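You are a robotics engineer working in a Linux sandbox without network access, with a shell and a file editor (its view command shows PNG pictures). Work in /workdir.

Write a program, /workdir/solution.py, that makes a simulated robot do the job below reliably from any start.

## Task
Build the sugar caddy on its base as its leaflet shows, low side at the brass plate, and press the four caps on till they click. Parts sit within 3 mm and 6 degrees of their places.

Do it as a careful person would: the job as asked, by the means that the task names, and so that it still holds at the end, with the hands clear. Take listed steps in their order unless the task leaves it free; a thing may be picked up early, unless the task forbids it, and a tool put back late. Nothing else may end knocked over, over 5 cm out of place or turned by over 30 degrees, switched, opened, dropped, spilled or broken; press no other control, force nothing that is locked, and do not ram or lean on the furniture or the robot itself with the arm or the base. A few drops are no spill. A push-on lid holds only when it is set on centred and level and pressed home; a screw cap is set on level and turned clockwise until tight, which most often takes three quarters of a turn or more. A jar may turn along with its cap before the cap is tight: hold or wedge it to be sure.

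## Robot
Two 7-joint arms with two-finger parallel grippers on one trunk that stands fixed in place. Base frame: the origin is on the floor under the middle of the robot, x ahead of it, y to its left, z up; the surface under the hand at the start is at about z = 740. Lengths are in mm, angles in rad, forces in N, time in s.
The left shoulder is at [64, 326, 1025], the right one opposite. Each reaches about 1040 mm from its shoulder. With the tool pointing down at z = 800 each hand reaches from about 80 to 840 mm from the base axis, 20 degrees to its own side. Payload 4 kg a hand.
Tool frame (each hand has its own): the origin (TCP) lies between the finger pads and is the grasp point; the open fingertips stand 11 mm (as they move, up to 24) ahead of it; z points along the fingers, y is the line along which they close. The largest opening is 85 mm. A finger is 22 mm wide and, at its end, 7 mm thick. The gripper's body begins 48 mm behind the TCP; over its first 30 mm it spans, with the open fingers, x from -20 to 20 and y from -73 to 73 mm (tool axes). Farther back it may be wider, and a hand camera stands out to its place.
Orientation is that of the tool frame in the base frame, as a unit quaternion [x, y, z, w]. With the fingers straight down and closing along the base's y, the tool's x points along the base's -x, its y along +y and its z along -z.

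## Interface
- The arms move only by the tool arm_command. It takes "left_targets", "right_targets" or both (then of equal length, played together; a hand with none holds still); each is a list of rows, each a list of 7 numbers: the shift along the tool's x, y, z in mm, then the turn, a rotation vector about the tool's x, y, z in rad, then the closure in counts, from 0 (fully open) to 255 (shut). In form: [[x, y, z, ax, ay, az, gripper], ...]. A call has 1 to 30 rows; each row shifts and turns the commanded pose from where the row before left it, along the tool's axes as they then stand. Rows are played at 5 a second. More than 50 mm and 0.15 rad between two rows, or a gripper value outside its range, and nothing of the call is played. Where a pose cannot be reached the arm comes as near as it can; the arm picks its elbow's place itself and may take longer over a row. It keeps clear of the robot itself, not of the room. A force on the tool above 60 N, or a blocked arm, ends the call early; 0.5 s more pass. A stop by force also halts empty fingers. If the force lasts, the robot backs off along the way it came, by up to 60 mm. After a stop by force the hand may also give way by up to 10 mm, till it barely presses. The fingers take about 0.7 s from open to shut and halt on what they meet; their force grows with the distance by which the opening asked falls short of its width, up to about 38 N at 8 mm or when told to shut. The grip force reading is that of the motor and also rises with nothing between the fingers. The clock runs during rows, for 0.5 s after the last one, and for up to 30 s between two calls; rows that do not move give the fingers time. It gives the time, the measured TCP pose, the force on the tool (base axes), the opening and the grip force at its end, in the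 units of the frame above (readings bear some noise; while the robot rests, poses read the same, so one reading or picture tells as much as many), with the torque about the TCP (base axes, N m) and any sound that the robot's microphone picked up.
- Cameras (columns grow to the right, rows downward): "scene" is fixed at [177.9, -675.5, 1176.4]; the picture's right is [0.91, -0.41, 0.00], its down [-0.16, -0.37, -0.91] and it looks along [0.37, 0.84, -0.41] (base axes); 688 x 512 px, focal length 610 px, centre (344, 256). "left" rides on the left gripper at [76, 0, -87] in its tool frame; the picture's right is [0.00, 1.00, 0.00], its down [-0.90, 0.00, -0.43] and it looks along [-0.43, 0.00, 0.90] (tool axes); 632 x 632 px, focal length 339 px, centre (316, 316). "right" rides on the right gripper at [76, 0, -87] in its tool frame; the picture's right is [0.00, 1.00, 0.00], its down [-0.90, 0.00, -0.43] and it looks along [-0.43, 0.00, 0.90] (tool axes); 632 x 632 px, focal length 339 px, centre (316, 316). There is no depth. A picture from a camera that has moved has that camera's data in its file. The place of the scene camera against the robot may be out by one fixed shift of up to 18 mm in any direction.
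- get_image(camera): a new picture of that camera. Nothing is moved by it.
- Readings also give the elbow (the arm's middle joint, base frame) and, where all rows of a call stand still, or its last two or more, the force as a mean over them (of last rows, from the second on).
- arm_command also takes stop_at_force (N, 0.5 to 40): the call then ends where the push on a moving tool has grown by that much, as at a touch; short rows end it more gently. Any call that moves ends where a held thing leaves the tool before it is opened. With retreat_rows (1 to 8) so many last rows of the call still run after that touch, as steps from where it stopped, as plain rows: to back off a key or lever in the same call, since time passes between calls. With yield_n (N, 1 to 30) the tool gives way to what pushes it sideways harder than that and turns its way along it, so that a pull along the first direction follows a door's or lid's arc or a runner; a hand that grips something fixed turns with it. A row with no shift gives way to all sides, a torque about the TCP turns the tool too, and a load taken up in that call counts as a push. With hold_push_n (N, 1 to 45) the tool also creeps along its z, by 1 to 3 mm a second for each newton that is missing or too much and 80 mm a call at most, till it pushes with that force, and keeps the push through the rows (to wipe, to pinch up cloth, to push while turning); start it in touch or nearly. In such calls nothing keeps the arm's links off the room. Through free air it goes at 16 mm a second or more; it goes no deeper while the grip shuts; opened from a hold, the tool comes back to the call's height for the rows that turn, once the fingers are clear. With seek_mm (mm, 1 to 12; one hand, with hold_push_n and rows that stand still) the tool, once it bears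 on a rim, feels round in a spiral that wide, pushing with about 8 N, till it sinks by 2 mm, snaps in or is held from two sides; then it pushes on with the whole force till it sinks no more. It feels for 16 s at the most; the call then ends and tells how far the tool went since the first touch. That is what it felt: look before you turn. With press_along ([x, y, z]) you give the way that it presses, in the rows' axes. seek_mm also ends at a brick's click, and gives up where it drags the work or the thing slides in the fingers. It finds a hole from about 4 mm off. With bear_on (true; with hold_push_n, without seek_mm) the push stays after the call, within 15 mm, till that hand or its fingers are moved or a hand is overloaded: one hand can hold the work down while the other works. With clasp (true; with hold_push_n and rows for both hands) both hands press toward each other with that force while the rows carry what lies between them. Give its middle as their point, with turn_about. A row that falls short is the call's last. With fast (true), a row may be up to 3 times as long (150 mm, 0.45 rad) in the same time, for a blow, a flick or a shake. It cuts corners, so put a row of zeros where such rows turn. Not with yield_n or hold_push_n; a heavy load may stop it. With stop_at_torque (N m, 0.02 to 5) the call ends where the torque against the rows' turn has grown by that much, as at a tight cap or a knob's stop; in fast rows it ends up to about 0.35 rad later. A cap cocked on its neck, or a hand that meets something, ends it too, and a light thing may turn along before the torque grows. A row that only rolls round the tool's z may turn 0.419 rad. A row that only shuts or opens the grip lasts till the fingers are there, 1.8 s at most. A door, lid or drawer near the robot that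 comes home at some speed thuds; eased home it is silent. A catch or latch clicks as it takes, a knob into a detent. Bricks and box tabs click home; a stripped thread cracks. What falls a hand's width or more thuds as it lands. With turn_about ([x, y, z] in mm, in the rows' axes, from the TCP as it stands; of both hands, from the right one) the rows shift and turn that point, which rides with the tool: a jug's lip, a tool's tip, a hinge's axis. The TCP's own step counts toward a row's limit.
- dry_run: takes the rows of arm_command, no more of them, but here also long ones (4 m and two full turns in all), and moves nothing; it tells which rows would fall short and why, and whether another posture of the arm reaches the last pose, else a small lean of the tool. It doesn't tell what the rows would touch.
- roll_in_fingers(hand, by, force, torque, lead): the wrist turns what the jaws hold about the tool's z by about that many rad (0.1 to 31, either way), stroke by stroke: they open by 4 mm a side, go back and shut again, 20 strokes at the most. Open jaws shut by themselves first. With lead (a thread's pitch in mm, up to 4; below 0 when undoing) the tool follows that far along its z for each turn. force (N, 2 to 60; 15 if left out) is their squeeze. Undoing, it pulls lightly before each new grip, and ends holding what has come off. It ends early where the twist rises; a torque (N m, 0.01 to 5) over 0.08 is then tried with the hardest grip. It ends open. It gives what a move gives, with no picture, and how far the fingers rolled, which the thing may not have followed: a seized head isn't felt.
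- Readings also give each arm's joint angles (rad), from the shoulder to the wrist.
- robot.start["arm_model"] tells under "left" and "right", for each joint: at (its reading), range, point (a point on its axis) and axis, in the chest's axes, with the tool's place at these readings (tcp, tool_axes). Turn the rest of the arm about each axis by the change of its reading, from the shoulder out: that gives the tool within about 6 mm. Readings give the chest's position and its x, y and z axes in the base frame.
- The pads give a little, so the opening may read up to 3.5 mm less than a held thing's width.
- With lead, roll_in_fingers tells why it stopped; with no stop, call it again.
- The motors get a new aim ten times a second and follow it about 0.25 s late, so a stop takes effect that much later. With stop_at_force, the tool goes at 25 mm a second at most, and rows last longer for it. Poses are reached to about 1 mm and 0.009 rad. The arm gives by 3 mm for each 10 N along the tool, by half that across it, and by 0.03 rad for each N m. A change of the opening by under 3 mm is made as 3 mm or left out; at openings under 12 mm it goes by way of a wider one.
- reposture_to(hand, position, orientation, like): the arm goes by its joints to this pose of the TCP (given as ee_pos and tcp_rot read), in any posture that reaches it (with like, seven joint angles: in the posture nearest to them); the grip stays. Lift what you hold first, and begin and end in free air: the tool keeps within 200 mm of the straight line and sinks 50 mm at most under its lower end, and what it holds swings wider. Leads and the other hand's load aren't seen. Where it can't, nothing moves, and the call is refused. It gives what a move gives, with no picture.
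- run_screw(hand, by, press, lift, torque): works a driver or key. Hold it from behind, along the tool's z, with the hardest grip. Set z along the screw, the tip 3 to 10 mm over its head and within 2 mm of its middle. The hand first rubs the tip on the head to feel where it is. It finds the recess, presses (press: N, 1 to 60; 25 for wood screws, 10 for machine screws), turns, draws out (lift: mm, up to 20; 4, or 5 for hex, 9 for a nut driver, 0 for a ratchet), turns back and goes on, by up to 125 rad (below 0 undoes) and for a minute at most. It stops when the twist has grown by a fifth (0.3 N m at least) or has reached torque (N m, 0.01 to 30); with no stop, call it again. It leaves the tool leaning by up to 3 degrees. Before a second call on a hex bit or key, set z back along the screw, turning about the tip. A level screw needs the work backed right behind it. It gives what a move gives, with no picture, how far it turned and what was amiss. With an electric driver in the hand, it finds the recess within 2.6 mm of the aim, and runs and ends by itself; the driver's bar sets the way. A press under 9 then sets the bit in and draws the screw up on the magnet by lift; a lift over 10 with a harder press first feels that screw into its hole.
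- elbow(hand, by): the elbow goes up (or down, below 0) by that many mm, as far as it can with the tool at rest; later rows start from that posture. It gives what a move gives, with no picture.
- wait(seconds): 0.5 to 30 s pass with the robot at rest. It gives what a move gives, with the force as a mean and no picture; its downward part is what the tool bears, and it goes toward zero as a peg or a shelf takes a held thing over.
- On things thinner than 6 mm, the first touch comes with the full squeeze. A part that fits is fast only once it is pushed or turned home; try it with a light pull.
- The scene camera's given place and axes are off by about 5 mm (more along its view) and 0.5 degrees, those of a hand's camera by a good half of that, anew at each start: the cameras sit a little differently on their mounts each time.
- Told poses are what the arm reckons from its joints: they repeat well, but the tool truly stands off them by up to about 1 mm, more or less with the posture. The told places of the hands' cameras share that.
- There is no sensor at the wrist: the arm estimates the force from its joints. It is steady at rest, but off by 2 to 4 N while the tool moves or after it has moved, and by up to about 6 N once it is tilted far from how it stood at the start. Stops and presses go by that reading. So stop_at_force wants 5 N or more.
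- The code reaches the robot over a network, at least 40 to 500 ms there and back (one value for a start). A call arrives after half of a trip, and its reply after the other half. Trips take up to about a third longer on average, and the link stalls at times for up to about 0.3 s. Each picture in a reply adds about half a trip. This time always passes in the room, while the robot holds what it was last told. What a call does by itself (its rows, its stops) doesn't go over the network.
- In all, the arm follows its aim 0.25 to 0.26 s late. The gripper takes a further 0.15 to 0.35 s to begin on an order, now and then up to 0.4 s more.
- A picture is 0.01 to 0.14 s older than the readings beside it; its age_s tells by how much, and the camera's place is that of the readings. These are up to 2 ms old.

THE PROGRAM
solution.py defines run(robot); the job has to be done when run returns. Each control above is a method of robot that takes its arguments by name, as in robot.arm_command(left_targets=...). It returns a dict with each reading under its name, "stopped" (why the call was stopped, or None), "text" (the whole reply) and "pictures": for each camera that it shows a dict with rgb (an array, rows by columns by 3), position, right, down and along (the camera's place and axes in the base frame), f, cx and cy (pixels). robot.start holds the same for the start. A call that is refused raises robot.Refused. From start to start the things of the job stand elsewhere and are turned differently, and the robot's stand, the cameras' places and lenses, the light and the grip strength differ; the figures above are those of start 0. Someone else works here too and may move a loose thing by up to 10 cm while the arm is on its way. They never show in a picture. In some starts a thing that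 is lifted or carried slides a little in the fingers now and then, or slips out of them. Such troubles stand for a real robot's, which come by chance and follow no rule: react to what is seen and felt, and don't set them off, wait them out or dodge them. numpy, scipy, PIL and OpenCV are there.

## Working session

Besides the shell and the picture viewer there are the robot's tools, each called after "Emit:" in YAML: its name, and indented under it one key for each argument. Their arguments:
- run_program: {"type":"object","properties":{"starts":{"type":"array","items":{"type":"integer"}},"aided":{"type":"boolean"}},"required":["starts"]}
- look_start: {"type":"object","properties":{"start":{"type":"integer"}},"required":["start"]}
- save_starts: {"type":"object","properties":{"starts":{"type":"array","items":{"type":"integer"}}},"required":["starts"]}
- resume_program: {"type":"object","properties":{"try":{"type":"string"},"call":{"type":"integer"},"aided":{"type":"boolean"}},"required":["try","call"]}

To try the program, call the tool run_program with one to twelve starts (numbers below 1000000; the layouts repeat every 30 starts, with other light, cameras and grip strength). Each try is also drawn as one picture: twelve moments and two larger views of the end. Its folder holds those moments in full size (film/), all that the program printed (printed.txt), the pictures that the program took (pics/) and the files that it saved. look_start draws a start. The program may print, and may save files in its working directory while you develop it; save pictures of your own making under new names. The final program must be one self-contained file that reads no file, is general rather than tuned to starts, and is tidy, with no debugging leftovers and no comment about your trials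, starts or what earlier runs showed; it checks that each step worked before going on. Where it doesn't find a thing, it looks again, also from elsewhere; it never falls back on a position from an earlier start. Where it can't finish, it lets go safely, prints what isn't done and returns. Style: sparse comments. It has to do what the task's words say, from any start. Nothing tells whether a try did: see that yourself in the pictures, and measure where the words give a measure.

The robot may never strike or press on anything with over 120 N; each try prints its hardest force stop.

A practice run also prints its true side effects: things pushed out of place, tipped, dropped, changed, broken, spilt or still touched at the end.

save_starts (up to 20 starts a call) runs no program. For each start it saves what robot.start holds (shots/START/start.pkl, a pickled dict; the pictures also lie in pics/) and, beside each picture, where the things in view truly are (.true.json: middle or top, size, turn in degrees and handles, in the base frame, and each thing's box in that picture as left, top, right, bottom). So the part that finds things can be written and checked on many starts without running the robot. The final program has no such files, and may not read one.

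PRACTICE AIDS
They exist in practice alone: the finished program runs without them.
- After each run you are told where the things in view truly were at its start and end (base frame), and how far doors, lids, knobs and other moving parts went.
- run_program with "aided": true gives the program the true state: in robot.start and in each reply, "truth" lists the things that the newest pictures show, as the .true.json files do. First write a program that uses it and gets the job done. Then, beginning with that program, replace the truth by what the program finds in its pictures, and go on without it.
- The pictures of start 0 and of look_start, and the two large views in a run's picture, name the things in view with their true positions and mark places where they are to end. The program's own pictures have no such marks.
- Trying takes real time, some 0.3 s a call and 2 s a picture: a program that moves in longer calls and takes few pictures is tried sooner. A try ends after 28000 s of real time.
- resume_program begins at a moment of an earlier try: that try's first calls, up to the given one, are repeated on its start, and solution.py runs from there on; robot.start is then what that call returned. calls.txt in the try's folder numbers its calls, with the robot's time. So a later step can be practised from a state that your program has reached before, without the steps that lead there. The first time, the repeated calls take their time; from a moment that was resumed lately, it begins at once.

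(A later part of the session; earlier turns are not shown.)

Emit:
run_program:
  starts: [450,451,452,453,454,455,456,457,458,459,460,461]

```text
start 450: the program ran to its end; ended at 890 s after 601 calls; force stops 0; side effects: none; picture: runs/059_start450/film.png
truly, at the start (base frame, mm): caddy base middle [500.0, 128.0, 750.0], turned -90.0 degrees; short post middle [333.0, 384.0, 776.0], turned 105.0 degrees; short post middle [339.0, -2.0, 776.0], turned 170.0 degrees; tall post middle [639.0, 220.0, 792.0], turned 18.0 degrees; tall post middle [326.0, 97.0, 792.0], turned -170.0 degrees; low front board middle [505.0, 512.0, 775.0], turned 0.0 degrees; tall back board middle [505.0, 416.0, 791.0], turned 0.0 degrees; long divider middle [505.0, 464.0, 777.0], turned 0.0 degrees; long divider middle [505.0, 368.0, 777.0], turned 0.0 degrees; sloped end board middle [560.0, -68.0, 790.0], turned 0.0 degrees; sloped end board middle [560.0, -164.0, 790.0], turned 0.0 degrees; sloped divider middle [560.0, -116.0, 791.0], turned 0.0 degrees; sloped divider middle [560.0, -212.0, 791.0], turned 0.0 degrees; brass post cap middle [392.0, -120.0, 747.0], turned -102.0 degrees; brass post cap middle [364.0, -247.0, 747.0], turned -174.0 degrees; brass post cap middle [410.0, -62.0, 747.0], turned -23.0 degrees
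truly, at the end (base frame, mm): caddy base middle [500.0, 128.0, 750.0], turned -90.0 degrees; short post middle [422.0, 10.0, 784.0], turned 0.0 degrees; short post middle [422.0, 246.0, 784.0], turned -90.0 degrees; tall post middle [578.0, 9.0, 800.0], turned 90.0 degrees; tall post middle [578.0, 246.0, 800.0], turned -180.0 degrees; low front board middle [422.0, 128.0, 783.0], turned -90.0 degrees; tall back board middle [579.0, 127.0, 799.0], turned -90.0 degrees; long divider middle [475.0, 128.0, 785.0], turned -90.0 degrees; long divider middle [527.0, 128.0, 785.0], turned 90.0 degrees; sloped end board middle [501.0, 246.0, 798.0], turned 0.0 degrees; sloped end board middle [501.0, 9.0, 798.0], turned 0.0 degrees; sloped divider middle [501.0, 166.0, 799.0], turned 0.0 degrees; sloped divider middle [501.0, 89.0, 799.0], turned 0.0 degrees; brass post cap middle [422.0, 246.0, 819.0], turned 77.0 degrees; brass post cap middle [422.0, 10.0, 819.0], turned -144.0 degrees; brass post cap middle [578.0, 9.0, 851.0], turned 142.0 degrees
Setback: the cap slipped out of the fingers

start 451: the program ran to its end; ended at 885 s after 606 calls; force stops 0; side effects: none; picture: runs/059_start451/film.png
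truly, at the start (base frame, mm): caddy base middle [454.0, 172.0, 750.0], turned -90.0 degrees; short post middle [254.0, -84.0, 776.0], turned -76.0 degrees; short post middle [250.0, 249.0, 776.0], turned -151.0 degrees; tall post middle [261.0, 320.0, 792.0], turned -176.0 degrees; tall post middle [240.0, 127.0, 792.0], turned -82.0 degrees; low front board middle [405.0, 512.0, 775.0], turned 0.0 degrees; tall back board middle [405.0, 416.0, 791.0], turned 0.0 degrees; long divider middle [405.0, 464.0, 777.0], turned 0.0 degrees; long divider middle [405.0, 368.0, 777.0], turned 0.0 degrees; sloped end board middle [460.0, -68.0, 790.0], turned 0.0 degrees; sloped end board middle [460.0, -164.0, 790.0], turned 0.0 degrees; sloped divider middle [460.0, -116.0, 791.0], turned 0.0 degrees; sloped divider middle [460.0, -212.0, 791.0], turned 0.0 degrees; brass post cap middle [302.0, 90.0, 747.0], turned 19.0 degrees; brass post cap middle [319.0, -232.0, 747.0], turned 37.0 degrees; brass post cap middle [269.0, 22.0, 747.0], turned 120.0 degrees
truly, at the end (base frame, mm): caddy base middle [454.0, 172.0, 750.0], turned -90.0 degrees; short post middle [376.0, 291.0, 784.0], turned -90.0 degrees; short post middle [376.0, 54.0, 784.0], turned 0.0 degrees; tall post middle [532.0, 54.0, 800.0], turned 90.0 degrees; tall post middle [532.0, 290.0, 800.0], turned 180.0 degrees; low front board middle [376.0, 172.0, 783.0], turned 90.0 degrees; tall back board middle [532.0, 172.0, 799.0], turned -90.0 degrees; long divider middle [480.0, 172.0, 785.0], turned 90.0 degrees; long divider middle [428.0, 172.0, 785.0], turned 90.0 degrees; sloped end board middle [454.0, 54.0, 798.0], turned 0.0 degrees; sloped end board middle [455.0, 291.0, 798.0], turned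 0.0 degrees; sloped divider middle [455.0, 212.0, 799.0], turned 0.0 degrees; sloped divider middle [455.0, 133.0, 799.0], turned 0.0 degrees; brass post cap middle [376.0, 291.0, 819.0], turned -162.0 degrees; brass post cap middle [376.0, 54.0, 819.0], turned -142.0 degrees; brass post cap middle [532.0, 290.0, 851.0], turned 31.0 degrees

start 452: the program ran to its end; ended at 870 s after 603 calls; force stops 0; side effects: none; picture: runs/059_start452/film.png
truly, at the start (base frame, mm): caddy base middle [430.0, 100.0, 750.0], turned -90.0 degrees; short post middle [451.0, 270.0, 776.0], turned 86.0 degrees; short post middle [227.0, 3.0, 776.0], turned 40.0 degrees; tall post middle [258.0, 145.0, 792.0], turned 47.0 degrees; tall post middle [477.0, -80.0, 792.0], turned 95.0 degrees; low front board middle [405.0, 462.0, 775.0], turned 0.0 degrees; tall back board middle [405.0, 366.0, 791.0], turned 0.0 degrees; long divider middle [405.0, 414.0, 777.0], turned 0.0 degrees; long divider middle [405.0, 318.0, 777.0], turned 0.0 degrees; sloped end board middle [460.0, -118.0, 790.0], turned 0.0 degrees; sloped end board middle [460.0, -214.0, 790.0], turned 0.0 degrees; sloped divider middle [460.0, -166.0, 791.0], turned 0.0 degrees; sloped divider middle [460.0, -262.0, 791.0], turned 0.0 degrees; brass post cap middle [276.0, -196.0, 747.0], turned -15.0 degrees; brass post cap middle [242.0, -318.0, 747.0], turned -140.0 degrees; brass post cap middle [343.0, -142.0, 747.0], turned -77.0 degrees
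truly, at the end (base frame, mm): caddy base middle [430.0, 100.0, 750.0], turned -90.0 degrees; short post middle [352.0, 218.0, 784.0], turned -90.0 degrees; short post middle [352.0, -18.0, 784.0], turned 0.0 degrees; tall post middle [508.0, -18.0, 800.0], turned 90.0 degrees; tall post middle [508.0, 219.0, 800.0], turned 180.0 degrees; low front board middle [352.0, 100.0, 783.0], turned -90.0 degrees; tall back board middle [509.0, 100.0, 799.0], turned -90.0 degrees; long divider middle [457.0, 100.0, 785.0], turned 90.0 degrees; long divider middle [405.0, 100.0, 785.0], turned -90.0 degrees; sloped end board middle [431.0, 219.0, 798.0], turned 0.0 degrees; sloped end board middle [430.0, -18.0, 798.0], turned 0.0 degrees; sloped divider middle [431.0, 61.0, 799.0], turned 0.0 degrees; sloped divider middle [431.0, 139.0, 799.0], turned 0.0 degrees; brass post cap middle [352.0, -18.0, 819.0], turned -15.0 degrees; brass post cap middle [352.0, 218.0, 819.0], turned 161.0 degrees; brass post cap middle [508.0, -18.0, 851.0], turned 14.0 degrees
Setback: the cap is not where it was

start 453: the program ran to its end; ended at 901 s after 577 calls; force stops 0; side effects: none; picture: runs/059_start453/film.png
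truly, at the start (base frame, mm): caddy base middle [604.0, 86.0, 750.0], turned -85.0 degrees; short post middle [480.0, -154.0, 776.0], turned 60.0 degrees; short post middle [392.0, -273.0, 776.0], turned -29.0 degrees; tall post middle [397.0, 244.0, 792.0], turned 46.0 degrees; tall post middle [357.0, -58.0, 792.0], turned 105.0 degrees; low front board middle [555.0, 412.0, 775.0], turned 0.0 degrees; tall back board middle [555.0, 316.0, 791.0], turned 0.0 degrees; long divider middle [555.0, 364.0, 777.0], turned 0.0 degrees; long divider middle [555.0, 268.0, 777.0], turned 0.0 degrees; sloped end board middle [610.0, -168.0, 790.0], turned 0.0 degrees; sloped end board middle [610.0, -264.0, 790.0], turned 0.0 degrees; sloped divider middle [610.0, -216.0, 791.0], turned 0.0 degrees; sloped divider middle [610.0, -312.0, 791.0], turned 0.0 degrees; brass post cap middle [413.0, -160.0, 747.0], turned 172.0 degrees; brass post cap middle [452.0, -266.0, 747.0], turned 92.0 degrees; brass post cap middle [553.0, -125.0, 747.0], turned -40.0 degrees
truly, at the end (base frame, mm): caddy base middle [604.0, 86.0, 750.0], turned -85.0 degrees; short post middle [515.0, 196.0, 784.0], turned -85.0 degrees; short post middle [538.0, -38.0, 784.0], turned 5.0 degrees; tall post middle [670.0, 211.0, 800.0], turned -174.0 degrees; tall post middle [693.0, -24.0, 800.0], turned 95.0 degrees; low front board middle [526.0, 79.0, 783.0], turned -84.0 degrees; tall back board middle [682.0, 93.0, 799.0], turned -85.0 degrees; long divider middle [578.0, 83.0, 785.0], turned -84.0 degrees; long divider middle [630.0, 88.0, 785.0], turned -84.0 degrees; sloped end board middle [592.0, 204.0, 798.0], turned 6.0 degrees; sloped end board middle [615.0, -31.0, 798.0], turned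 5.0 degrees; sloped divider middle [608.0, 47.0, 799.0], turned 5.0 degrees; sloped divider middle [600.0, 125.0, 799.0], turned 5.0 degrees; brass post cap middle [538.0, -38.0, 819.0], turned -93.0 degrees; brass post cap middle [515.0, 196.0, 819.0], turned 157.0 degrees; brass post cap middle [670.0, 211.0, 851.0], turned 145.0 degrees

start 454: the program ran to its end; ended at 955 s after 593 calls; force stops 0; side effects: none; picture: runs/059_start454/film.png
truly, at the start (base frame, mm): caddy base middle [487.0, 98.0, 750.0], turned -86.0 degrees; short post middle [324.0, 159.0, 776.0], turned 162.0 degrees; short post middle [294.0, 4.0, 776.0], turned -115.0 degrees; tall post middle [383.0, -101.0, 792.0], turned 75.0 degrees; tall post middle [344.0, -343.0, 792.0], turned 111.0 degrees; low front board middle [455.0, 412.0, 775.0], turned 0.0 degrees; tall back board middle [455.0, 316.0, 791.0], turned 0.0 degrees; long divider middle [455.0, 364.0, 777.0], turned 0.0 degrees; long divider middle [455.0, 268.0, 777.0], turned 0.0 degrees; sloped end board middle [510.0, -168.0, 790.0], turned 0.0 degrees; sloped end board middle [510.0, -264.0, 790.0], turned 0.0 degrees; sloped divider middle [510.0, -216.0, 791.0], turned 0.0 degrees; sloped divider middle [510.0, -312.0, 791.0], turned 0.0 degrees; brass post cap middle [286.0, -82.0, 747.0], turned 5.0 degrees; brass post cap middle [288.0, -254.0, 747.0], turned -85.0 degrees; brass post cap middle [456.0, -94.0, 747.0], turned -59.0 degrees
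truly, at the end (base frame, mm): caddy base middle [487.0, 98.0, 750.0], turned -86.0 degrees; short post middle [400.0, 210.0, 784.0], turned -86.0 degrees; short post middle [419.0, -26.0, 784.0], turned 4.0 degrees; tall post middle [574.0, -14.0, 800.0], turned 94.0 degrees; tall post middle [556.0, 222.0, 800.0], turned -176.0 degrees; low front board middle [409.0, 91.0, 783.0], turned -85.0 degrees; tall back board middle [566.0, 104.0, 799.0], turned -86.0 degrees; long divider middle [462.0, 96.0, 785.0], turned -86.0 degrees; long divider middle [514.0, 100.0, 785.0], turned 94.0 degrees; sloped end board middle [497.0, -20.0, 798.0], turned 5.0 degrees; sloped end board middle [479.0, 216.0, 798.0], turned 4.0 degrees; sloped divider middle [490.0, 59.0, 799.0], turned 5.0 degrees; sloped divider middle [485.0, 137.0, 799.0], turned 5.0 degrees; brass post cap middle [400.0, 210.0, 819.0], turned -170.0 degrees; brass post cap middle [419.0, -26.0, 819.0], turned -80.0 degrees; brass post cap middle [574.0, -14.0, 851.0], turned 126.0 degrees

start 455: the program ran to its end; ended at 1210 s after 802 calls; force stops 0; side effects: none; picture: runs/059_start455/film.png
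truly, at the start (base frame, mm): caddy base middle [453.0, 26.0, 750.0], turned 84.0 degrees; short post middle [254.0, 305.0, 776.0], turned 4.0 degrees; short post middle [268.0, -86.0, 776.0], turned 79.0 degrees; tall post middle [301.0, 453.0, 792.0], turned -101.0 degrees; tall post middle [239.0, 68.0, 792.0], turned -121.0 degrees; low front board middle [405.0, 412.0, 775.0], turned 0.0 degrees; tall back board middle [405.0, 316.0, 791.0], turned 0.0 degrees; long divider middle [405.0, 364.0, 777.0], turned 0.0 degrees; long divider middle [405.0, 268.0, 777.0], turned 0.0 degrees; sloped end board middle [460.0, -168.0, 790.0], turned 0.0 degrees; sloped end board middle [460.0, -264.0, 790.0], turned 0.0 degrees; sloped divider middle [460.0, -216.0, 791.0], turned 0.0 degrees; sloped divider middle [460.0, -312.0, 791.0], turned 0.0 degrees; brass post cap middle [234.0, -169.0, 747.0], turned -118.0 degrees; brass post cap middle [241.0, -252.0, 747.0], turned 168.0 degrees; brass post cap middle [320.0, -161.0, 747.0], turned -132.0 degrees
truly, at the end (base frame, mm): caddy base middle [453.0, 26.0, 750.0], turned 84.0 degrees; short post middle [542.0, 136.0, 784.0], turned 174.0 degrees; short post middle [519.0, -99.0, 784.0], turned 84.0 degrees; tall post middle [364.0, -84.0, 800.0], turned -6.0 degrees; tall post middle [387.0, 152.0, 800.0], turned -96.0 degrees; low front board middle [531.0, 19.0, 783.0], turned 84.0 degrees; tall back board middle [375.0, 35.0, 799.0], turned -96.0 degrees; long divider middle [479.0, 25.0, 785.0], turned 84.0 degrees; long divider middle [427.0, 30.0, 785.0], turned 84.0 degrees; sloped end board middle [441.0, -91.0, 798.0], turned 175.0 degrees; sloped end board middle [465.0, 144.0, 798.0], turned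 174.0 degrees; sloped divider middle [457.0, 66.0, 799.0], turned 174.0 degrees; sloped divider middle [449.0, -12.0, 799.0], turned 174.0 degrees; brass post cap middle [519.0, -99.0, 819.0], turned 56.0 degrees; brass post cap middle [542.0, 136.0, 819.0], turned -18.0 degrees; brass post cap middle [364.0, -84.0, 851.0], turned -138.0 degrees
Setback: the tall post faces another way
Setback: the end board caught on an edge and tipped in the fingers
Setback: the long divider caught on an edge and tipped in the fingers
Setback: the long divider cannot be put down
Setback: the cap slipped out of the fingers

start 456: the program ran to its end; ended at 959 s after 608 calls; force stops 0; side effects: none; picture: runs/059_start456/film.png
truly, at the start (base frame, mm): caddy base middle [505.0, -12.0, 750.0], turned -91.0 degrees; short post middle [497.0, -210.0, 776.0], turned 7.0 degrees; short post middle [288.0, 211.0, 776.0], turned -127.0 degrees; tall post middle [309.0, 74.0, 792.0], turned 157.0 degrees; tall post middle [418.0, -193.0, 792.0], turned 140.0 degrees; low front board middle [455.0, 312.0, 775.0], turned 0.0 degrees; tall back board middle [455.0, 216.0, 791.0], turned 0.0 degrees; long divider middle [455.0, 264.0, 777.0], turned 0.0 degrees; long divider middle [455.0, 168.0, 777.0], turned 0.0 degrees; sloped end board middle [510.0, -268.0, 790.0], turned 0.0 degrees; sloped end board middle [510.0, -364.0, 790.0], turned 0.0 degrees; sloped divider middle [510.0, -316.0, 791.0], turned 0.0 degrees; sloped divider middle [510.0, -412.0, 791.0], turned 0.0 degrees; brass post cap middle [291.0, -187.0, 747.0], turned -24.0 degrees; brass post cap middle [272.0, -253.0, 747.0], turned -153.0 degrees; brass post cap middle [364.0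, -250.0, 747.0], turned -86.0 degrees
truly, at the end (base frame, mm): caddy base middle [505.0, -12.0, 750.0], turned -91.0 degrees; short post middle [424.0, -129.0, 784.0], turned -1.0 degrees; short post middle [430.0, 107.0, 784.0], turned -91.0 degrees; tall post middle [580.0, -133.0, 800.0], turned 89.0 degrees; tall post middle [586.0, 104.0, 800.0], turned 179.0 degrees; low front board middle [427.0, -11.0, 783.0], turned -92.0 degrees; tall back board middle [583.0, -14.0, 799.0], turned 89.0 degrees; long divider middle [480.0, -12.0, 785.0], turned 89.0 degrees; long divider middle [532.0, -13.0, 785.0], turned 89.0 degrees; sloped end board middle [502.0, -131.0, 798.0], turned -1.0 degrees; sloped end board middle [508.0, 106.0, 798.0], turned -1.0 degrees; sloped divider middle [507.0, 27.0, 799.0], turned -1.0 degrees; sloped divider middle [505.0, -51.0, 799.0], turned -1.0 degrees; brass post cap middle [424.0, -129.0, 819.0], turned -26.0 degrees; brass post cap middle [430.0, 107.0, 819.0], turned 26.0 degrees; brass post cap middle [586.0, 104.0, 851.0], turned 93.0 degrees

start 457: the program ran to its end; ended at 968 s after 734 calls; force stops 0; side effects: none; picture: runs/059_start457/film.png
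truly, at the start (base frame, mm): caddy base middle [573.0, 77.0, 750.0], turned 79.0 degrees; short post middle [450.0, 272.0, 776.0], turned -26.0 degrees; short post middle [399.0, 65.0, 776.0], turned 69.0 degrees; tall post middle [366.0, 184.0, 792.0], turned 179.0 degrees; tall post middle [417.0, 212.0, 792.0], turned -76.0 degrees; low front board middle [555.0, 462.0, 775.0], turned 0.0 degrees; tall back board middle [555.0, 366.0, 791.0], turned 0.0 degrees; long divider middle [555.0, 414.0, 777.0], turned 0.0 degrees; long divider middle [555.0, 318.0, 777.0], turned 0.0 degrees; sloped end board middle [610.0, -118.0, 790.0], turned 0.0 degrees; sloped end board middle [610.0, -214.0, 790.0], turned 0.0 degrees; sloped divider middle [610.0, -166.0, 791.0], turned 0.0 degrees; sloped divider middle [610.0, -262.0, 791.0], turned 0.0 degrees; brass post cap middle [483.0, -132.0, 747.0], turned -166.0 degrees; brass post cap middle [375.0, -200.0, 747.0], turned 38.0 degrees; brass post cap middle [420.0, -131.0, 747.0], turned 155.0 degrees
truly, at the end (base frame, mm): caddy base middle [574.0, 78.0, 750.0], turned 80.0 degrees; short post middle [672.0, 180.0, 784.0], turned 170.0 degrees; short post middle [629.0, -52.0, 784.0], turned 79.0 degrees; tall post middle [519.0, 208.0, 800.0], turned -100.0 degrees; tall post middle [475.0, -24.0, 800.0], turned -10.0 degrees; low front board middle [651.0, 64.0, 783.0], turned -100.0 degrees; tall back board middle [497.0, 92.0, 799.0], turned 80.0 degrees; long divider middle [600.0, 73.0, 785.0], turned -100.0 degrees; long divider middle [549.0, 83.0, 785.0], turned -100.0 degrees; sloped end board middle [595.0, 194.0, 798.0], turned 170.0 degrees; sloped end board middle [552.0, -38.0, 798.0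], turned 170.0 degrees; sloped divider middle [582.0, 116.0, 799.0], turned 170.0 degrees; sloped divider middle [567.0, 39.0, 799.0], turned 170.0 degrees; brass post cap middle [672.0, 180.0, 819.0], turned 4.0 degrees; brass post cap middle [629.0, -52.0, 819.0], turned 118.0 degrees; brass post cap middle [519.0, 208.0, 851.0], turned -137.0 degrees

start 458: the program ran to its end; ended at 1231 s after 728 calls; force stops 0; side effects: none; picture: runs/059_start458/film.png
truly, at the start (base frame, mm): caddy base middle [493.0, 75.0, 750.0], turned -83.0 degrees; short post middle [277.0, 140.0, 776.0], turned 157.0 degrees; short post middle [265.0, -126.0, 776.0], turned -130.0 degrees; tall post middle [337.0, -29.0, 792.0], turned -152.0 degrees; tall post middle [287.0, 309.0, 792.0], turned 155.0 degrees; low front board middle [455.0, 462.0, 775.0], turned 0.0 degrees; tall back board middle [455.0, 366.0, 791.0], turned 0.0 degrees; long divider middle [455.0, 414.0, 777.0], turned 0.0 degrees; long divider middle [455.0, 318.0, 777.0], turned 0.0 degrees; sloped end board middle [510.0, -118.0, 790.0], turned 0.0 degrees; sloped end board middle [510.0, -214.0, 790.0], turned 0.0 degrees; sloped divider middle [510.0, -166.0, 791.0], turned 0.0 degrees; sloped divider middle [510.0, -262.0, 791.0], turned 0.0 degrees; brass post cap middle [268.0, -201.0, 747.0], turned 46.0 degrees; brass post cap middle [328.0, -330.0, 747.0], turned -90.0 degrees; brass post cap middle [360.0, -186.0, 747.0], turned -120.0 degrees
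truly, at the end (base frame, mm): caddy base middle [493.0, 74.0, 750.0], turned -83.0 degrees; short post middle [430.0, -52.0, 784.0], turned 7.0 degrees; short post middle [402.0, 183.0, 784.0], turned -83.0 degrees; tall post middle [585.0, -34.0, 800.0], turned 97.0 degrees; tall post middle [557.0, 201.0, 800.0], turned -173.0 degrees; low front board middle [416.0, 65.0, 783.0], turned -83.0 degrees; tall back board middle [571.0, 83.0, 799.0], turned -83.0 degrees; long divider middle [519.0, 77.0, 785.0], turned -83.0 degrees; long divider middle [468.0, 71.0, 785.0], turned -83.0 degrees; sloped end board middle [507.0, -43.0, 798.0], turned 7.0 degrees; sloped end board middle [479.0, 192.0, 798.0], turned 7.0 degrees; sloped divider middle [498.0, 36.0, 799.0], turned 7.0 degrees; sloped divider middle [489.0, 113.0, 799.0], turned 7.0 degrees; brass post cap middle [402.0, 183.0, 819.0], turned -128.0 degrees; brass post cap middle [430.0, -52.0, 819.0], turned 37.0 degrees; brass post cap middle [557.0, 201.0, 851.0], turned 67.0 degrees
Setback: the long divider caught on an edge and tipped in the fingers
Setback: the cap is not where it was

start 459: the program ran to its end; ended at 1078 s after 664 calls; force stops 0; side effects: none; picture: runs/059_start459/film.png
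truly, at the start (base frame, mm): caddy base middle [484.0, 98.0, 750.0], turned -86.0 degrees; short post middle [290.0, 259.0, 776.0], turned 9.0 degrees; short post middle [301.0, 122.0, 776.0], turned 110.0 degrees; tall post middle [273.0, -110.0, 792.0], turned -82.0 degrees; tall post middle [329.0, 48.0, 792.0], turned 137.0 degrees; low front board middle [455.0, 412.0, 775.0], turned 0.0 degrees; tall back board middle [455.0, 316.0, 791.0], turned 0.0 degrees; long divider middle [455.0, 364.0, 777.0], turned 0.0 degrees; long divider middle [455.0, 268.0, 777.0], turned 0.0 degrees; sloped end board middle [510.0, -168.0, 790.0], turned 0.0 degrees; sloped end board middle [510.0, -264.0, 790.0], turned 0.0 degrees; sloped divider middle [510.0, -216.0, 791.0], turned 0.0 degrees; sloped divider middle [510.0, -312.0, 791.0], turned 0.0 degrees; brass post cap middle [350.0, -177.0, 747.0], turned -1.0 degrees; brass post cap middle [386.0, -102.0, 747.0], turned -155.0 degrees; brass post cap middle [294.0, -244.0, 747.0], turned 141.0 degrees
truly, at the end (base frame, mm): caddy base middle [485.0, 98.0, 750.0], turned -86.0 degrees; short post middle [416.0, -26.0, 784.0], turned 4.0 degrees; short post middle [398.0, 210.0, 784.0], turned -85.0 degrees; tall post middle [554.0, 222.0, 800.0], turned -176.0 degrees; tall post middle [571.0, -14.0, 800.0], turned 94.0 degrees; low front board middle [407.0, 92.0, 783.0], turned -86.0 degrees; tall back board middle [563.0, 105.0, 799.0], turned -86.0 degrees; long divider middle [459.0, 96.0, 785.0], turned -86.0 degrees; long divider middle [511.0, 100.0, 785.0], turned -86.0 degrees; sloped end board middle [494.0, -20.0, 798.0], turned 4.0 degrees; sloped end board middle [476.0, 216.0, 798.0],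 turned 4.0 degrees; sloped divider middle [482.0, 137.0, 799.0], turned 4.0 degrees; sloped divider middle [488.0, 59.0, 799.0], turned 4.0 degrees; brass post cap middle [398.0, 210.0, 819.0], turned -177.0 degrees; brass post cap middle [416.0, -26.0, 819.0], turned 0.0 degrees; brass post cap middle [554.0, 222.0, 851.0], turned -132.0 degrees
Setback: the cap is not where it was

start 460: the program ran to its end; ended at 978 s after 717 calls; force stops 0; side effects: none; picture: runs/059_start460/film.png
truly, at the start (base frame, mm): caddy base middle [620.0, 21.0, 750.0], turned -87.0 degrees; short post middle [414.0, 146.0, 776.0], turned 155.0 degrees; short post middle [444.0, 92.0, 776.0], turned 39.0 degrees; tall post middle [386.0, 254.0, 792.0], turned -6.0 degrees; tall post middle [691.0, -161.0, 792.0], turned -109.0 degrees; low front board middle [555.0, 362.0, 775.0], turned 0.0 degrees; tall back board middle [555.0, 266.0, 791.0], turned 0.0 degrees; long divider middle [555.0, 314.0, 777.0], turned 0.0 degrees; long divider middle [555.0, 218.0, 777.0], turned 0.0 degrees; sloped end board middle [610.0, -218.0, 790.0], turned 0.0 degrees; sloped end board middle [610.0, -314.0, 790.0], turned 0.0 degrees; sloped divider middle [610.0, -266.0, 791.0], turned 0.0 degrees; sloped divider middle [610.0, -362.0, 791.0], turned 0.0 degrees; brass post cap middle [406.0, -39.0, 747.0], turned 5.0 degrees; brass post cap middle [453.0, -250.0, 747.0], turned -117.0 degrees; brass post cap middle [385.0, -152.0, 747.0], turned 109.0 degrees
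truly, at the end (base frame, mm): caddy base middle [620.0, 21.0, 750.0], turned -87.0 degrees; short post middle [537.0, 135.0, 784.0], turned -87.0 degrees; short post middle [548.0, -101.0, 784.0], turned 2.0 degrees; tall post middle [704.0, -94.0, 800.0], turned 93.0 degrees; tall post middle [692.0, 142.0, 800.0], turned -177.0 degrees; low front board middle [543.0, 17.0, 783.0], turned -87.0 degrees; tall back board middle [698.0, 24.0, 799.0], turned -87.0 degrees; long divider middle [595.0, 19.0, 785.0], turned -87.0 degrees; long divider middle [647.0, 21.0, 785.0], turned -87.0 degrees; sloped end board middle [626.0, -97.0, 798.0], turned 3.0 degrees; sloped end board middle [615.0, 139.0, 798.0], turned 2.0 degrees; sloped divider middle [623.0, -19.0, 799.0], turned 3.0 degrees; sloped divider middle [619.0, 60.0, 799.0], turned 3.0 degrees; brass post cap middle [548.0, -101.0, 819.0], turned 97.0 degrees; brass post cap middle [537.0, 135.0, 819.0], turned 6.0 degrees; brass post cap middle [704.0, -94.0, 851.0], turned 165.0 degrees

start 461: the program ran to its end; ended at 1210 s after 830 calls; force stops 0; side effects: none; picture: runs/059_start461/film.png
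truly, at the start (base frame, mm): caddy base middle [429.0, 118.0, 750.0], turned 75.0 degrees; short post middle [243.0, 29.0, 776.0], turned -102.0 degrees; short post middle [226.0, -263.0, 776.0], turned 67.0 degrees; tall post middle [265.0, 207.0, 792.0], turned -171.0 degrees; tall post middle [230.0, 133.0, 792.0], turned 59.0 degrees; low front board middle [405.0, 462.0, 775.0], turned 0.0 degrees; tall back board middle [405.0, 366.0, 791.0], turned 0.0 degrees; long divider middle [405.0, 414.0, 777.0], turned 0.0 degrees; long divider middle [405.0, 318.0, 777.0], turned 0.0 degrees; sloped end board middle [460.0, -118.0, 790.0], turned 0.0 degrees; sloped end board middle [460.0, -214.0, 790.0], turned 0.0 degrees; sloped divider middle [460.0, -166.0, 791.0], turned 0.0 degrees; sloped divider middle [460.0, -262.0, 791.0], turned 0.0 degrees; brass post cap middle [215.0, -170.0, 747.0], turned -81.0 degrees; brass post cap middle [291.0, -320.0, 747.0], turned -127.0 degrees; brass post cap middle [283.0, -111.0, 747.0], turned -32.0 degrees
truly, at the end (base frame, mm): caddy base middle [430.0, 118.0, 750.0], turned 75.0 degrees; short post middle [474.0, -17.0, 784.0], turned 74.0 degrees; short post middle [536.0, 211.0, 784.0], turned 165.0 degrees; tall post middle [323.0, 24.0, 800.0], turned -15.0 degrees; tall post middle [385.0, 252.0, 800.0], turned -106.0 degrees; low front board middle [506.0, 97.0, 783.0], turned 75.0 degrees; tall back board middle [354.0, 138.0, 799.0], turned 75.0 degrees; long divider middle [404.0, 124.0, 785.0], turned 75.0 degrees; long divider middle [454.0, 111.0, 785.0], turned 75.0 degrees; sloped end board middle [461.0, 232.0, 798.0], turned 165.0 degrees; sloped end board middle [399.0, 3.0, 798.0],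 turned 165.0 degrees; sloped divider middle [419.0, 80.0, 799.0], turned 165.0 degrees; sloped divider middle [439.0, 155.0, 799.0], turned 165.0 degrees; brass post cap middle [474.0, -17.0, 819.0], turned 84.0 degrees; brass post cap middle [536.0, 211.0, 819.0], turned -82.0 degrees; brass post cap middle [385.0, 252.0, 851.0], turned 120.0 degrees
Setback: the short post slipped out of the fingers
Setback: the end board caught on an edge and tipped in the fingers
Setback: the sloped divider slipped out of the fingers
```

```bash
cd /workdir; cat tools/ends.py; ls runs/059_start450 runs/059_start450/film; ls runs/059_start450/pics | tail -8; tail -12 runs/059_start450/calls.txt | cut -c1-200; cat runs/059_start45*/printed.txt runs/059_start46*/printed.txt | sort | uniq -c
```

```text
import sys,glob,cv2,numpy as np,json
tiles=[]
for run in sys.argv[1:]:
  for d in sorted(glob.glob('/workdir/runs/%s_start*'%run)):
    p=sorted(glob.glob(d+'/pics/*.png')+glob.glob(d+'/pics/*.jpg'),key=lambda s:int(s.split('/')[-1].split('_')[0]))[-1]
    im=cv2.imread(p); e=cv2.imread(sorted(glob.glob(d+'/film/*.png'))[-1])
    e=cv2.resize(e,(int(e.shape[1]*420/e.shape[0]),420))[:,60:480]
    im=cv2.resize(im,(420,420),interpolation=cv2.INTER_AREA)
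    cv2.putText(im,d.split('/')[-1],(5,20),0,0.6,(0,255,255),2); tiles.append(np.hstack([im,e]))
while len(tiles)%2: tiles.append(tiles[0]*0)
cv2.imwrite('/workdir/view/a.png',np.vstack([np.hstack(tiles[i:i+2]) for i in range(0,len(tiles),2)]))
runs/059_start450:
calls.txt
film
film.png
pics
printed.txt
solution.py

runs/059_start450/film:
00_0s.png
01_41s.png
02_84s.png
03_125s.png
04_159s.png
05_223s.png
06_278s.png
07_389s.png
08_482s.png
09_669s.png
10_783s.png
11_890s.png
644_left.json
644_left.png
646_left.json
646_left.png
648_left.json
648_left.png
650_left.json
650_left.png
590 874.0 s arm_command
591 874.2 s dry_run
592 877.7 s arm_command
593 878.0 s get_image
594 879.6 s arm_command
595 879.9 s get_image
596 881.5 s arm_command
597 881.8 s get_image
598 883.4 s arm_command
599 883.7 s get_image
600 886.1 s dry_run
601 889.4 s arm_command
      3 Setback: the cap is not where it was
      2 Setback: the cap slipped out of the fingers
      2 Setback: the end board caught on an edge and tipped in the fingers
      1 Setback: the long divider cannot be put down
      2 Setback: the long divider caught on an edge and tipped in the fingers
      1 Setback: the short post slipped out of the fingers
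      1 Setback: the sloped divider slipped out of the fingers
      1 Setback: the tall post faces another way
```

View /workdir/runs/059_start455/film.png

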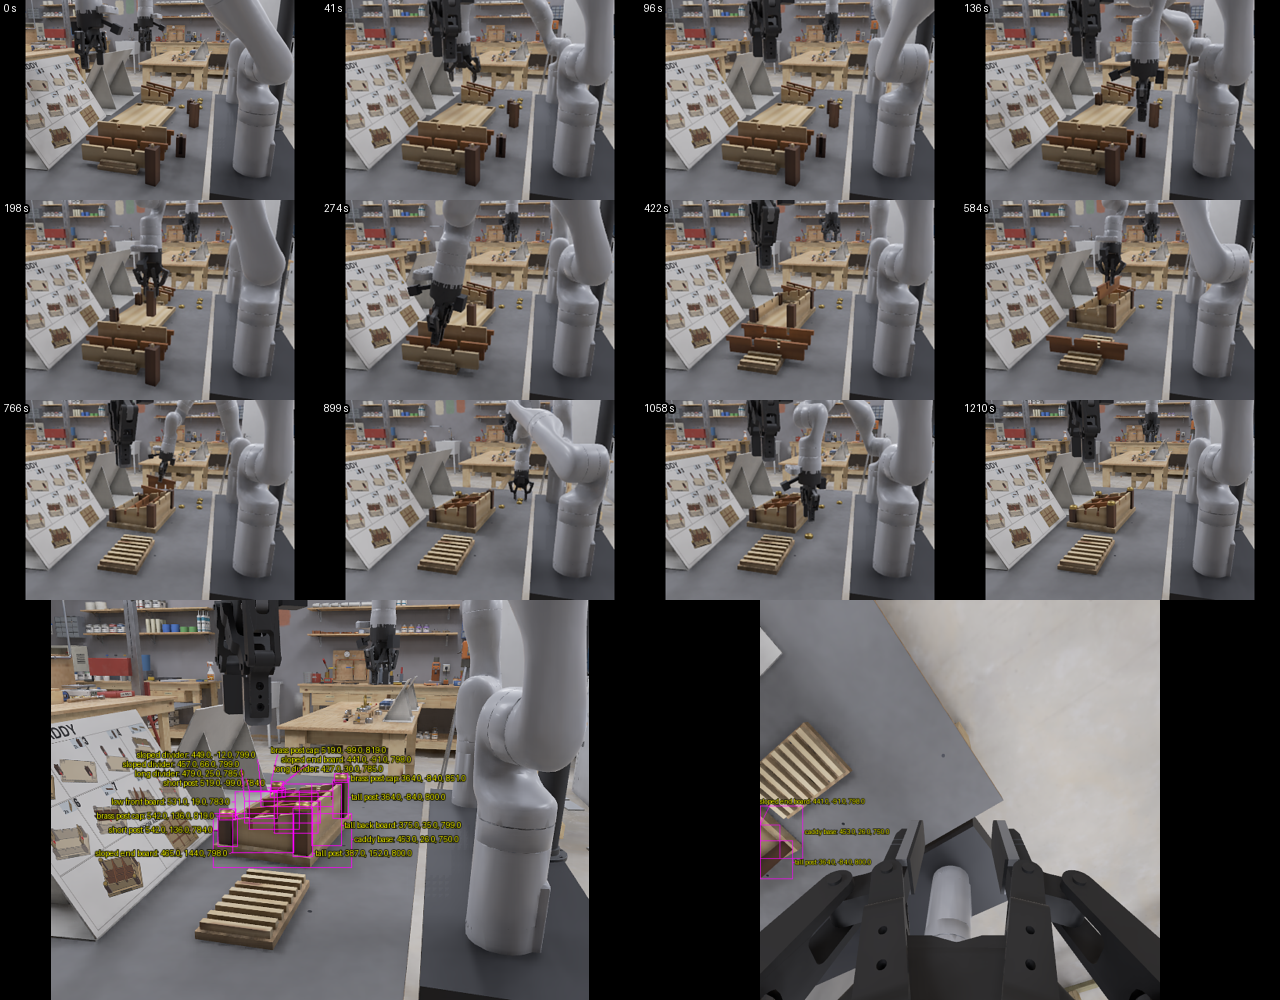

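```bash
cd /workdir; cat > /tmp/m.py <<'EOF'
import glob,cv2,numpy as np
tiles=[]
for d in sorted(glob.glob('/workdir/runs/059_start*')):
    ps=sorted(glob.glob(d+'/pics/*.png')+glob.glob(d+'/pics/*.jpg'),key=lambda s:int(s.split('/')[-1].split('_')[0]))
    im=cv2.imread(ps[-1])[60:460,96:536]
    im=cv2.resize(im,(605,550),interpolation=cv2.INTER_CUBIC)
    cv2.putText(im,d.split('_')[-1],(5,22),0,0.7,(0,255,255),2); tiles.append(im)
for k,n in ((0,'a'),(6,'b')):
    cv2.imwrite('/workdir/view/%s.png'%n,np.vstack([np.hstack(tiles[i:i+3]) for i in (k,k+3)]))
EOF
python3 /tmp/m.py
```

```text
(no output)
```

View /workdir/view/a.png

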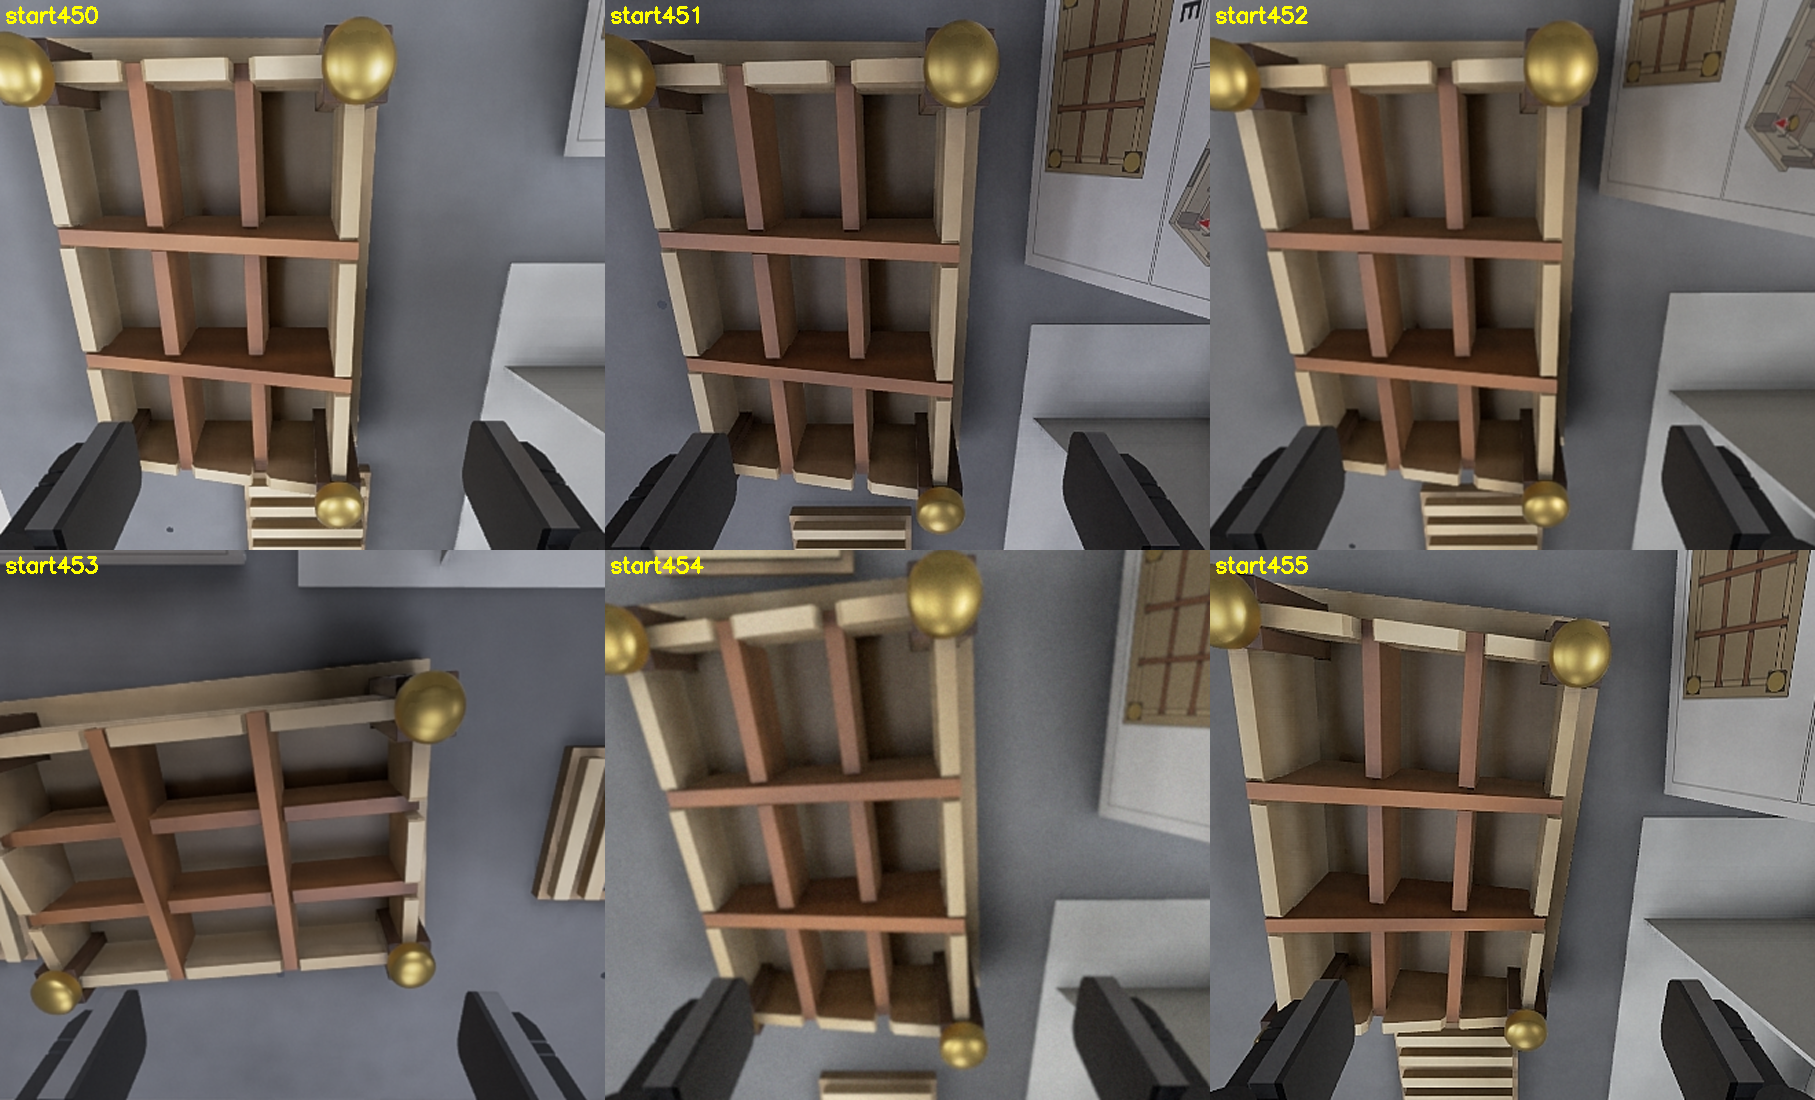

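View /workdir/view/b.png

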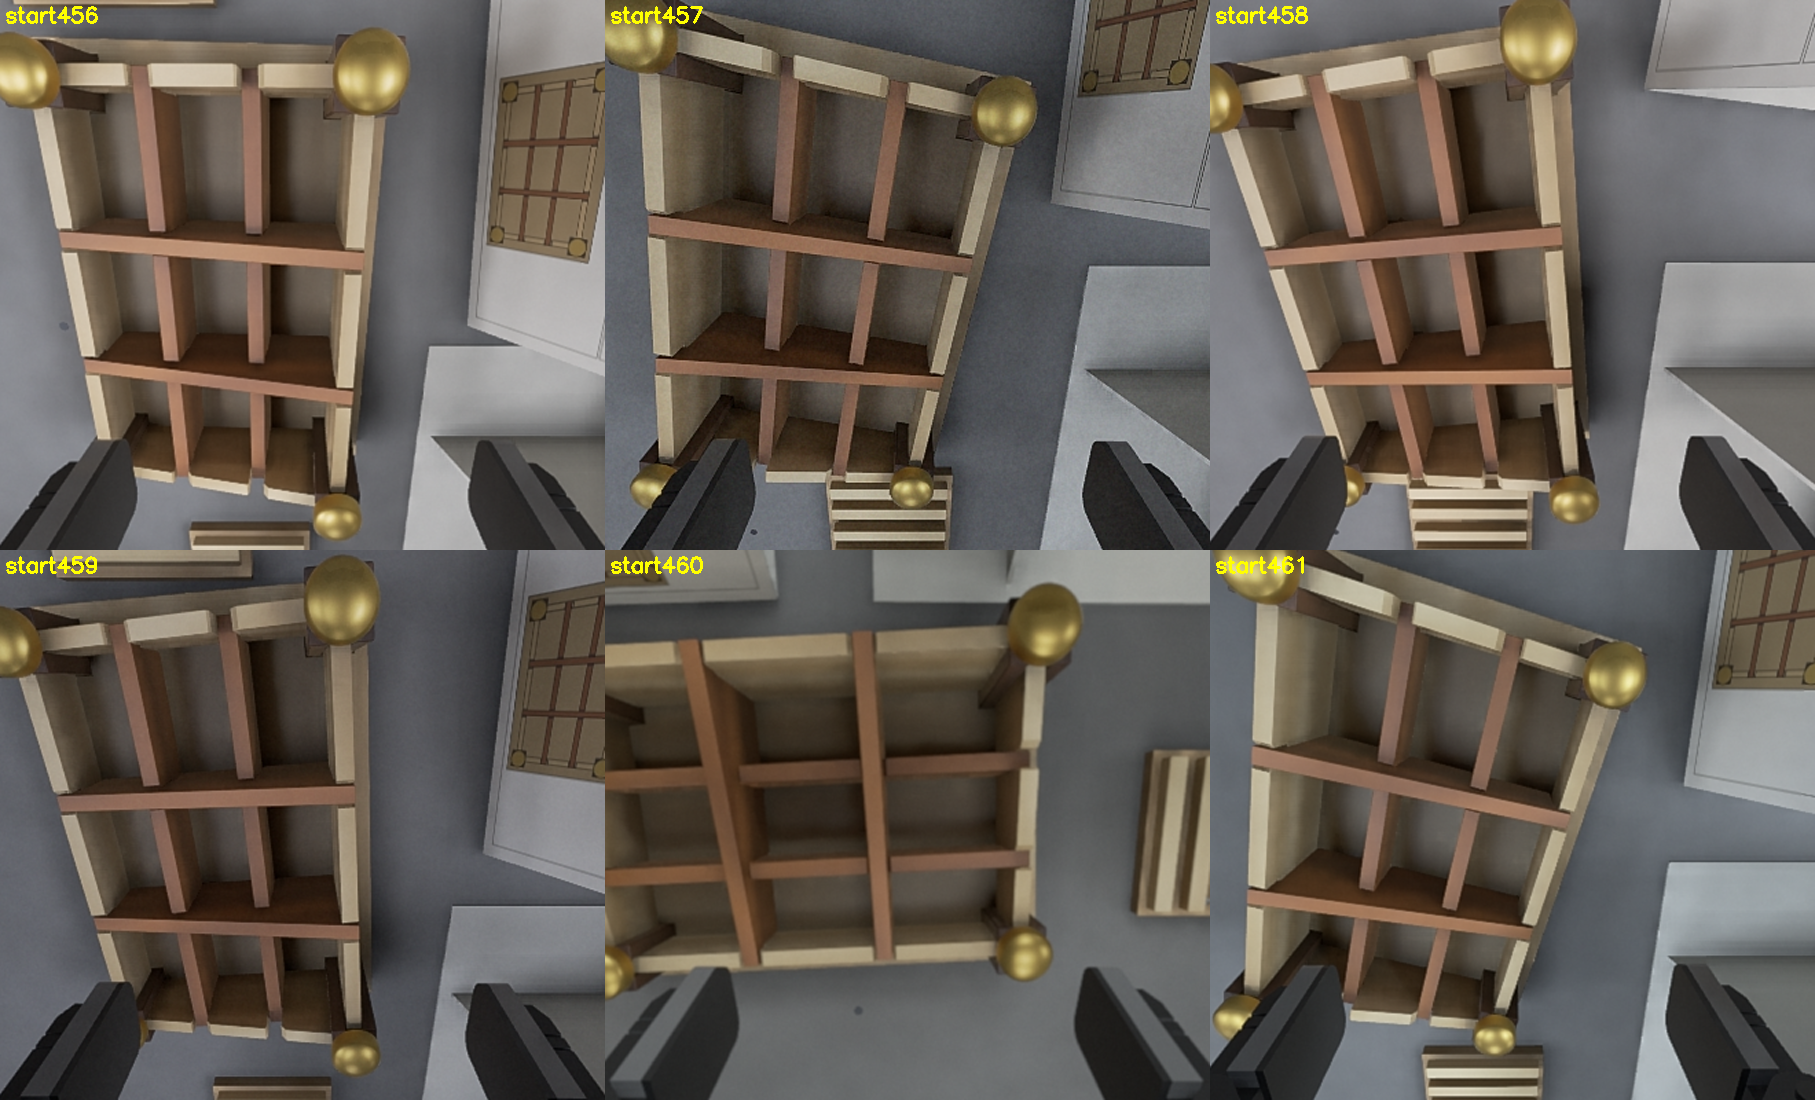

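```bash
cd /workdir; cat runs/059_start450/pics/650_left.json | head -c 700; echo; sed -n 1,75p src/40_view.py; grep -n "cap" src/30_kit.py; cmp solution.py runs/059_start450/solution.py && echo same
```

```text
{"position": [554.8, 221.8, 1069.8], "right": [1.0, 0.0011, -0.0007], "down": [0.0013, -0.9026, 0.4303], "along": [-0.0002, -0.4303, -0.9026], "f": 339.3, "cx": 316.0, "cy": 316.0, "age_s": 0.046}

# ---------------------------------------------------------------- pictures and edge fitting

class Body:
    def __init__(self, name, shape, T=None):
        self.name, self.shape, self.T = name, shape, T
        self.place = None
        self.checked = self.clicked = self.for_tall_post = self.fallen = False


def gaps(X, bodies, limit):
    """Each point's distance from the nearest of the bodies, up to the limit."""
    least = np.full(len(X), float(limit))
    for body in bodies:
        q = apply(inv(body.T), X)
        near = np.flatnonzero(((q > body.shape.low - limit) & (q < body.shape.high + limit)).all(1))
        if len(near):
            least[near] = np.minimum(least[near], body.shape.distance(q[near]))
    return least


class View:
    """One picture with its camera pose; `blocked` marks the pixels that the gripper covers."""

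    def __init__(self, picture, T, blocked=None):
        self.T, self.f = T, picture["f"]
        self.centre = np.array([picture["cx"], picture["cy"]]) - 0.5
        self.rgb = picture["rgb"]
        self.smooth = cv2.GaussianBlur(self.rgb.astype(np.float32), (0, 0), 0.7)
        self.size = np.array(self.rgb.shape[1::-1])
        self.blocked = np.zeros(self.rgb.shape[:2], bool) if blocked is None else blocked
        self.masks = None

    def project(self, X):
        q = apply(inv(self.T), X)
        return q[..., :2] / np.maximum(q[..., 2:], 1e-3) * self.f + self.centre

    def on_plane(self, uv, z):
        ray = np.concatenate([(uv - self.centre) / self.f, np.ones_like(uv[..., :1])], -1) @ self.T[:3, :3].T
        return self.T[:3, 3] + ray * (z - self.T[2, 3]) / ray[..., 2:]

    def shows(self, uv, margin=3):
        ok = ((uv > margin) & (uv < self.size - 1 - margin)).all(-1)
        i = np.where(ok[..., None], uv, 0).round().astype(int)
        return ok & ~self.blocked[i[..., 1], i[..., 0]]

    def read(self, uv, image=None):
        image = self.smooth if image is None else image
        flat = np.clip(uv, -10, 2000).reshape(-1, 2).astype(np.float32)
        n = len(flat)
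        grid = np.concatenate([flat, np.zeros((-n % 512 + 512, 2), np.float32)]).reshape(-1, 512, 2)
        out = cv2.remap(image, grid, None, cv2.INTER_LINEAR, borderMode=cv2.BORDER_REPLICATE)
        return out.reshape(-1, *image.shape[2:])[:n].reshape(uv.shape[:-1] + image.shape[2:])

    def clear(self, X, scene):
        """Which points are in the picture and not hidden by a body of the scene."""
        ok = self.shows(self.project(X))
        for body in scene:
            back, i = inv(body.T), np.flatnonzero(ok)
            ok[i] = ~body.shape.hides(apply(back, self.T[:3, 3]), apply(back, X[i]))
        return ok

    def edges(self, bodies, scene):
        """The visible edge samples of the bodies: points, pixels, image normals."""
        found = []
        for body in bodies:
            X, d, out = body.shape.outline(apply(inv(body.T), self.T[:3, 3]))
            R = body.T[:3, :3]
            found.append((apply(body.T, X), d @ R.T, out @ R.T))
        X, d, out = (np.vstack(v) for v in zip(*found))
        ok = self.clear(X + 0.45 * out, list(bodies) + [b for b in scene if b not in bodies])
        X, d = X[ok], d[ok]
        uv = self.project(X)
        along = self.project(X + 0.5 * d) - uv
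        ok = norm(along) > 0.15 * self.f * 0.5 / norm(X - self.T[:3, 3])
59:    "cap": Turned([(14, 0), (14.7, 1), (14.7, 9), (13.5, 12), (10, 14)]),
73:    return 30.0 if name == "cap" else 28.0 if "post" in name else THICK
99:    ("cap", corners(52, 84, [-1, 1]), 8),
same
```

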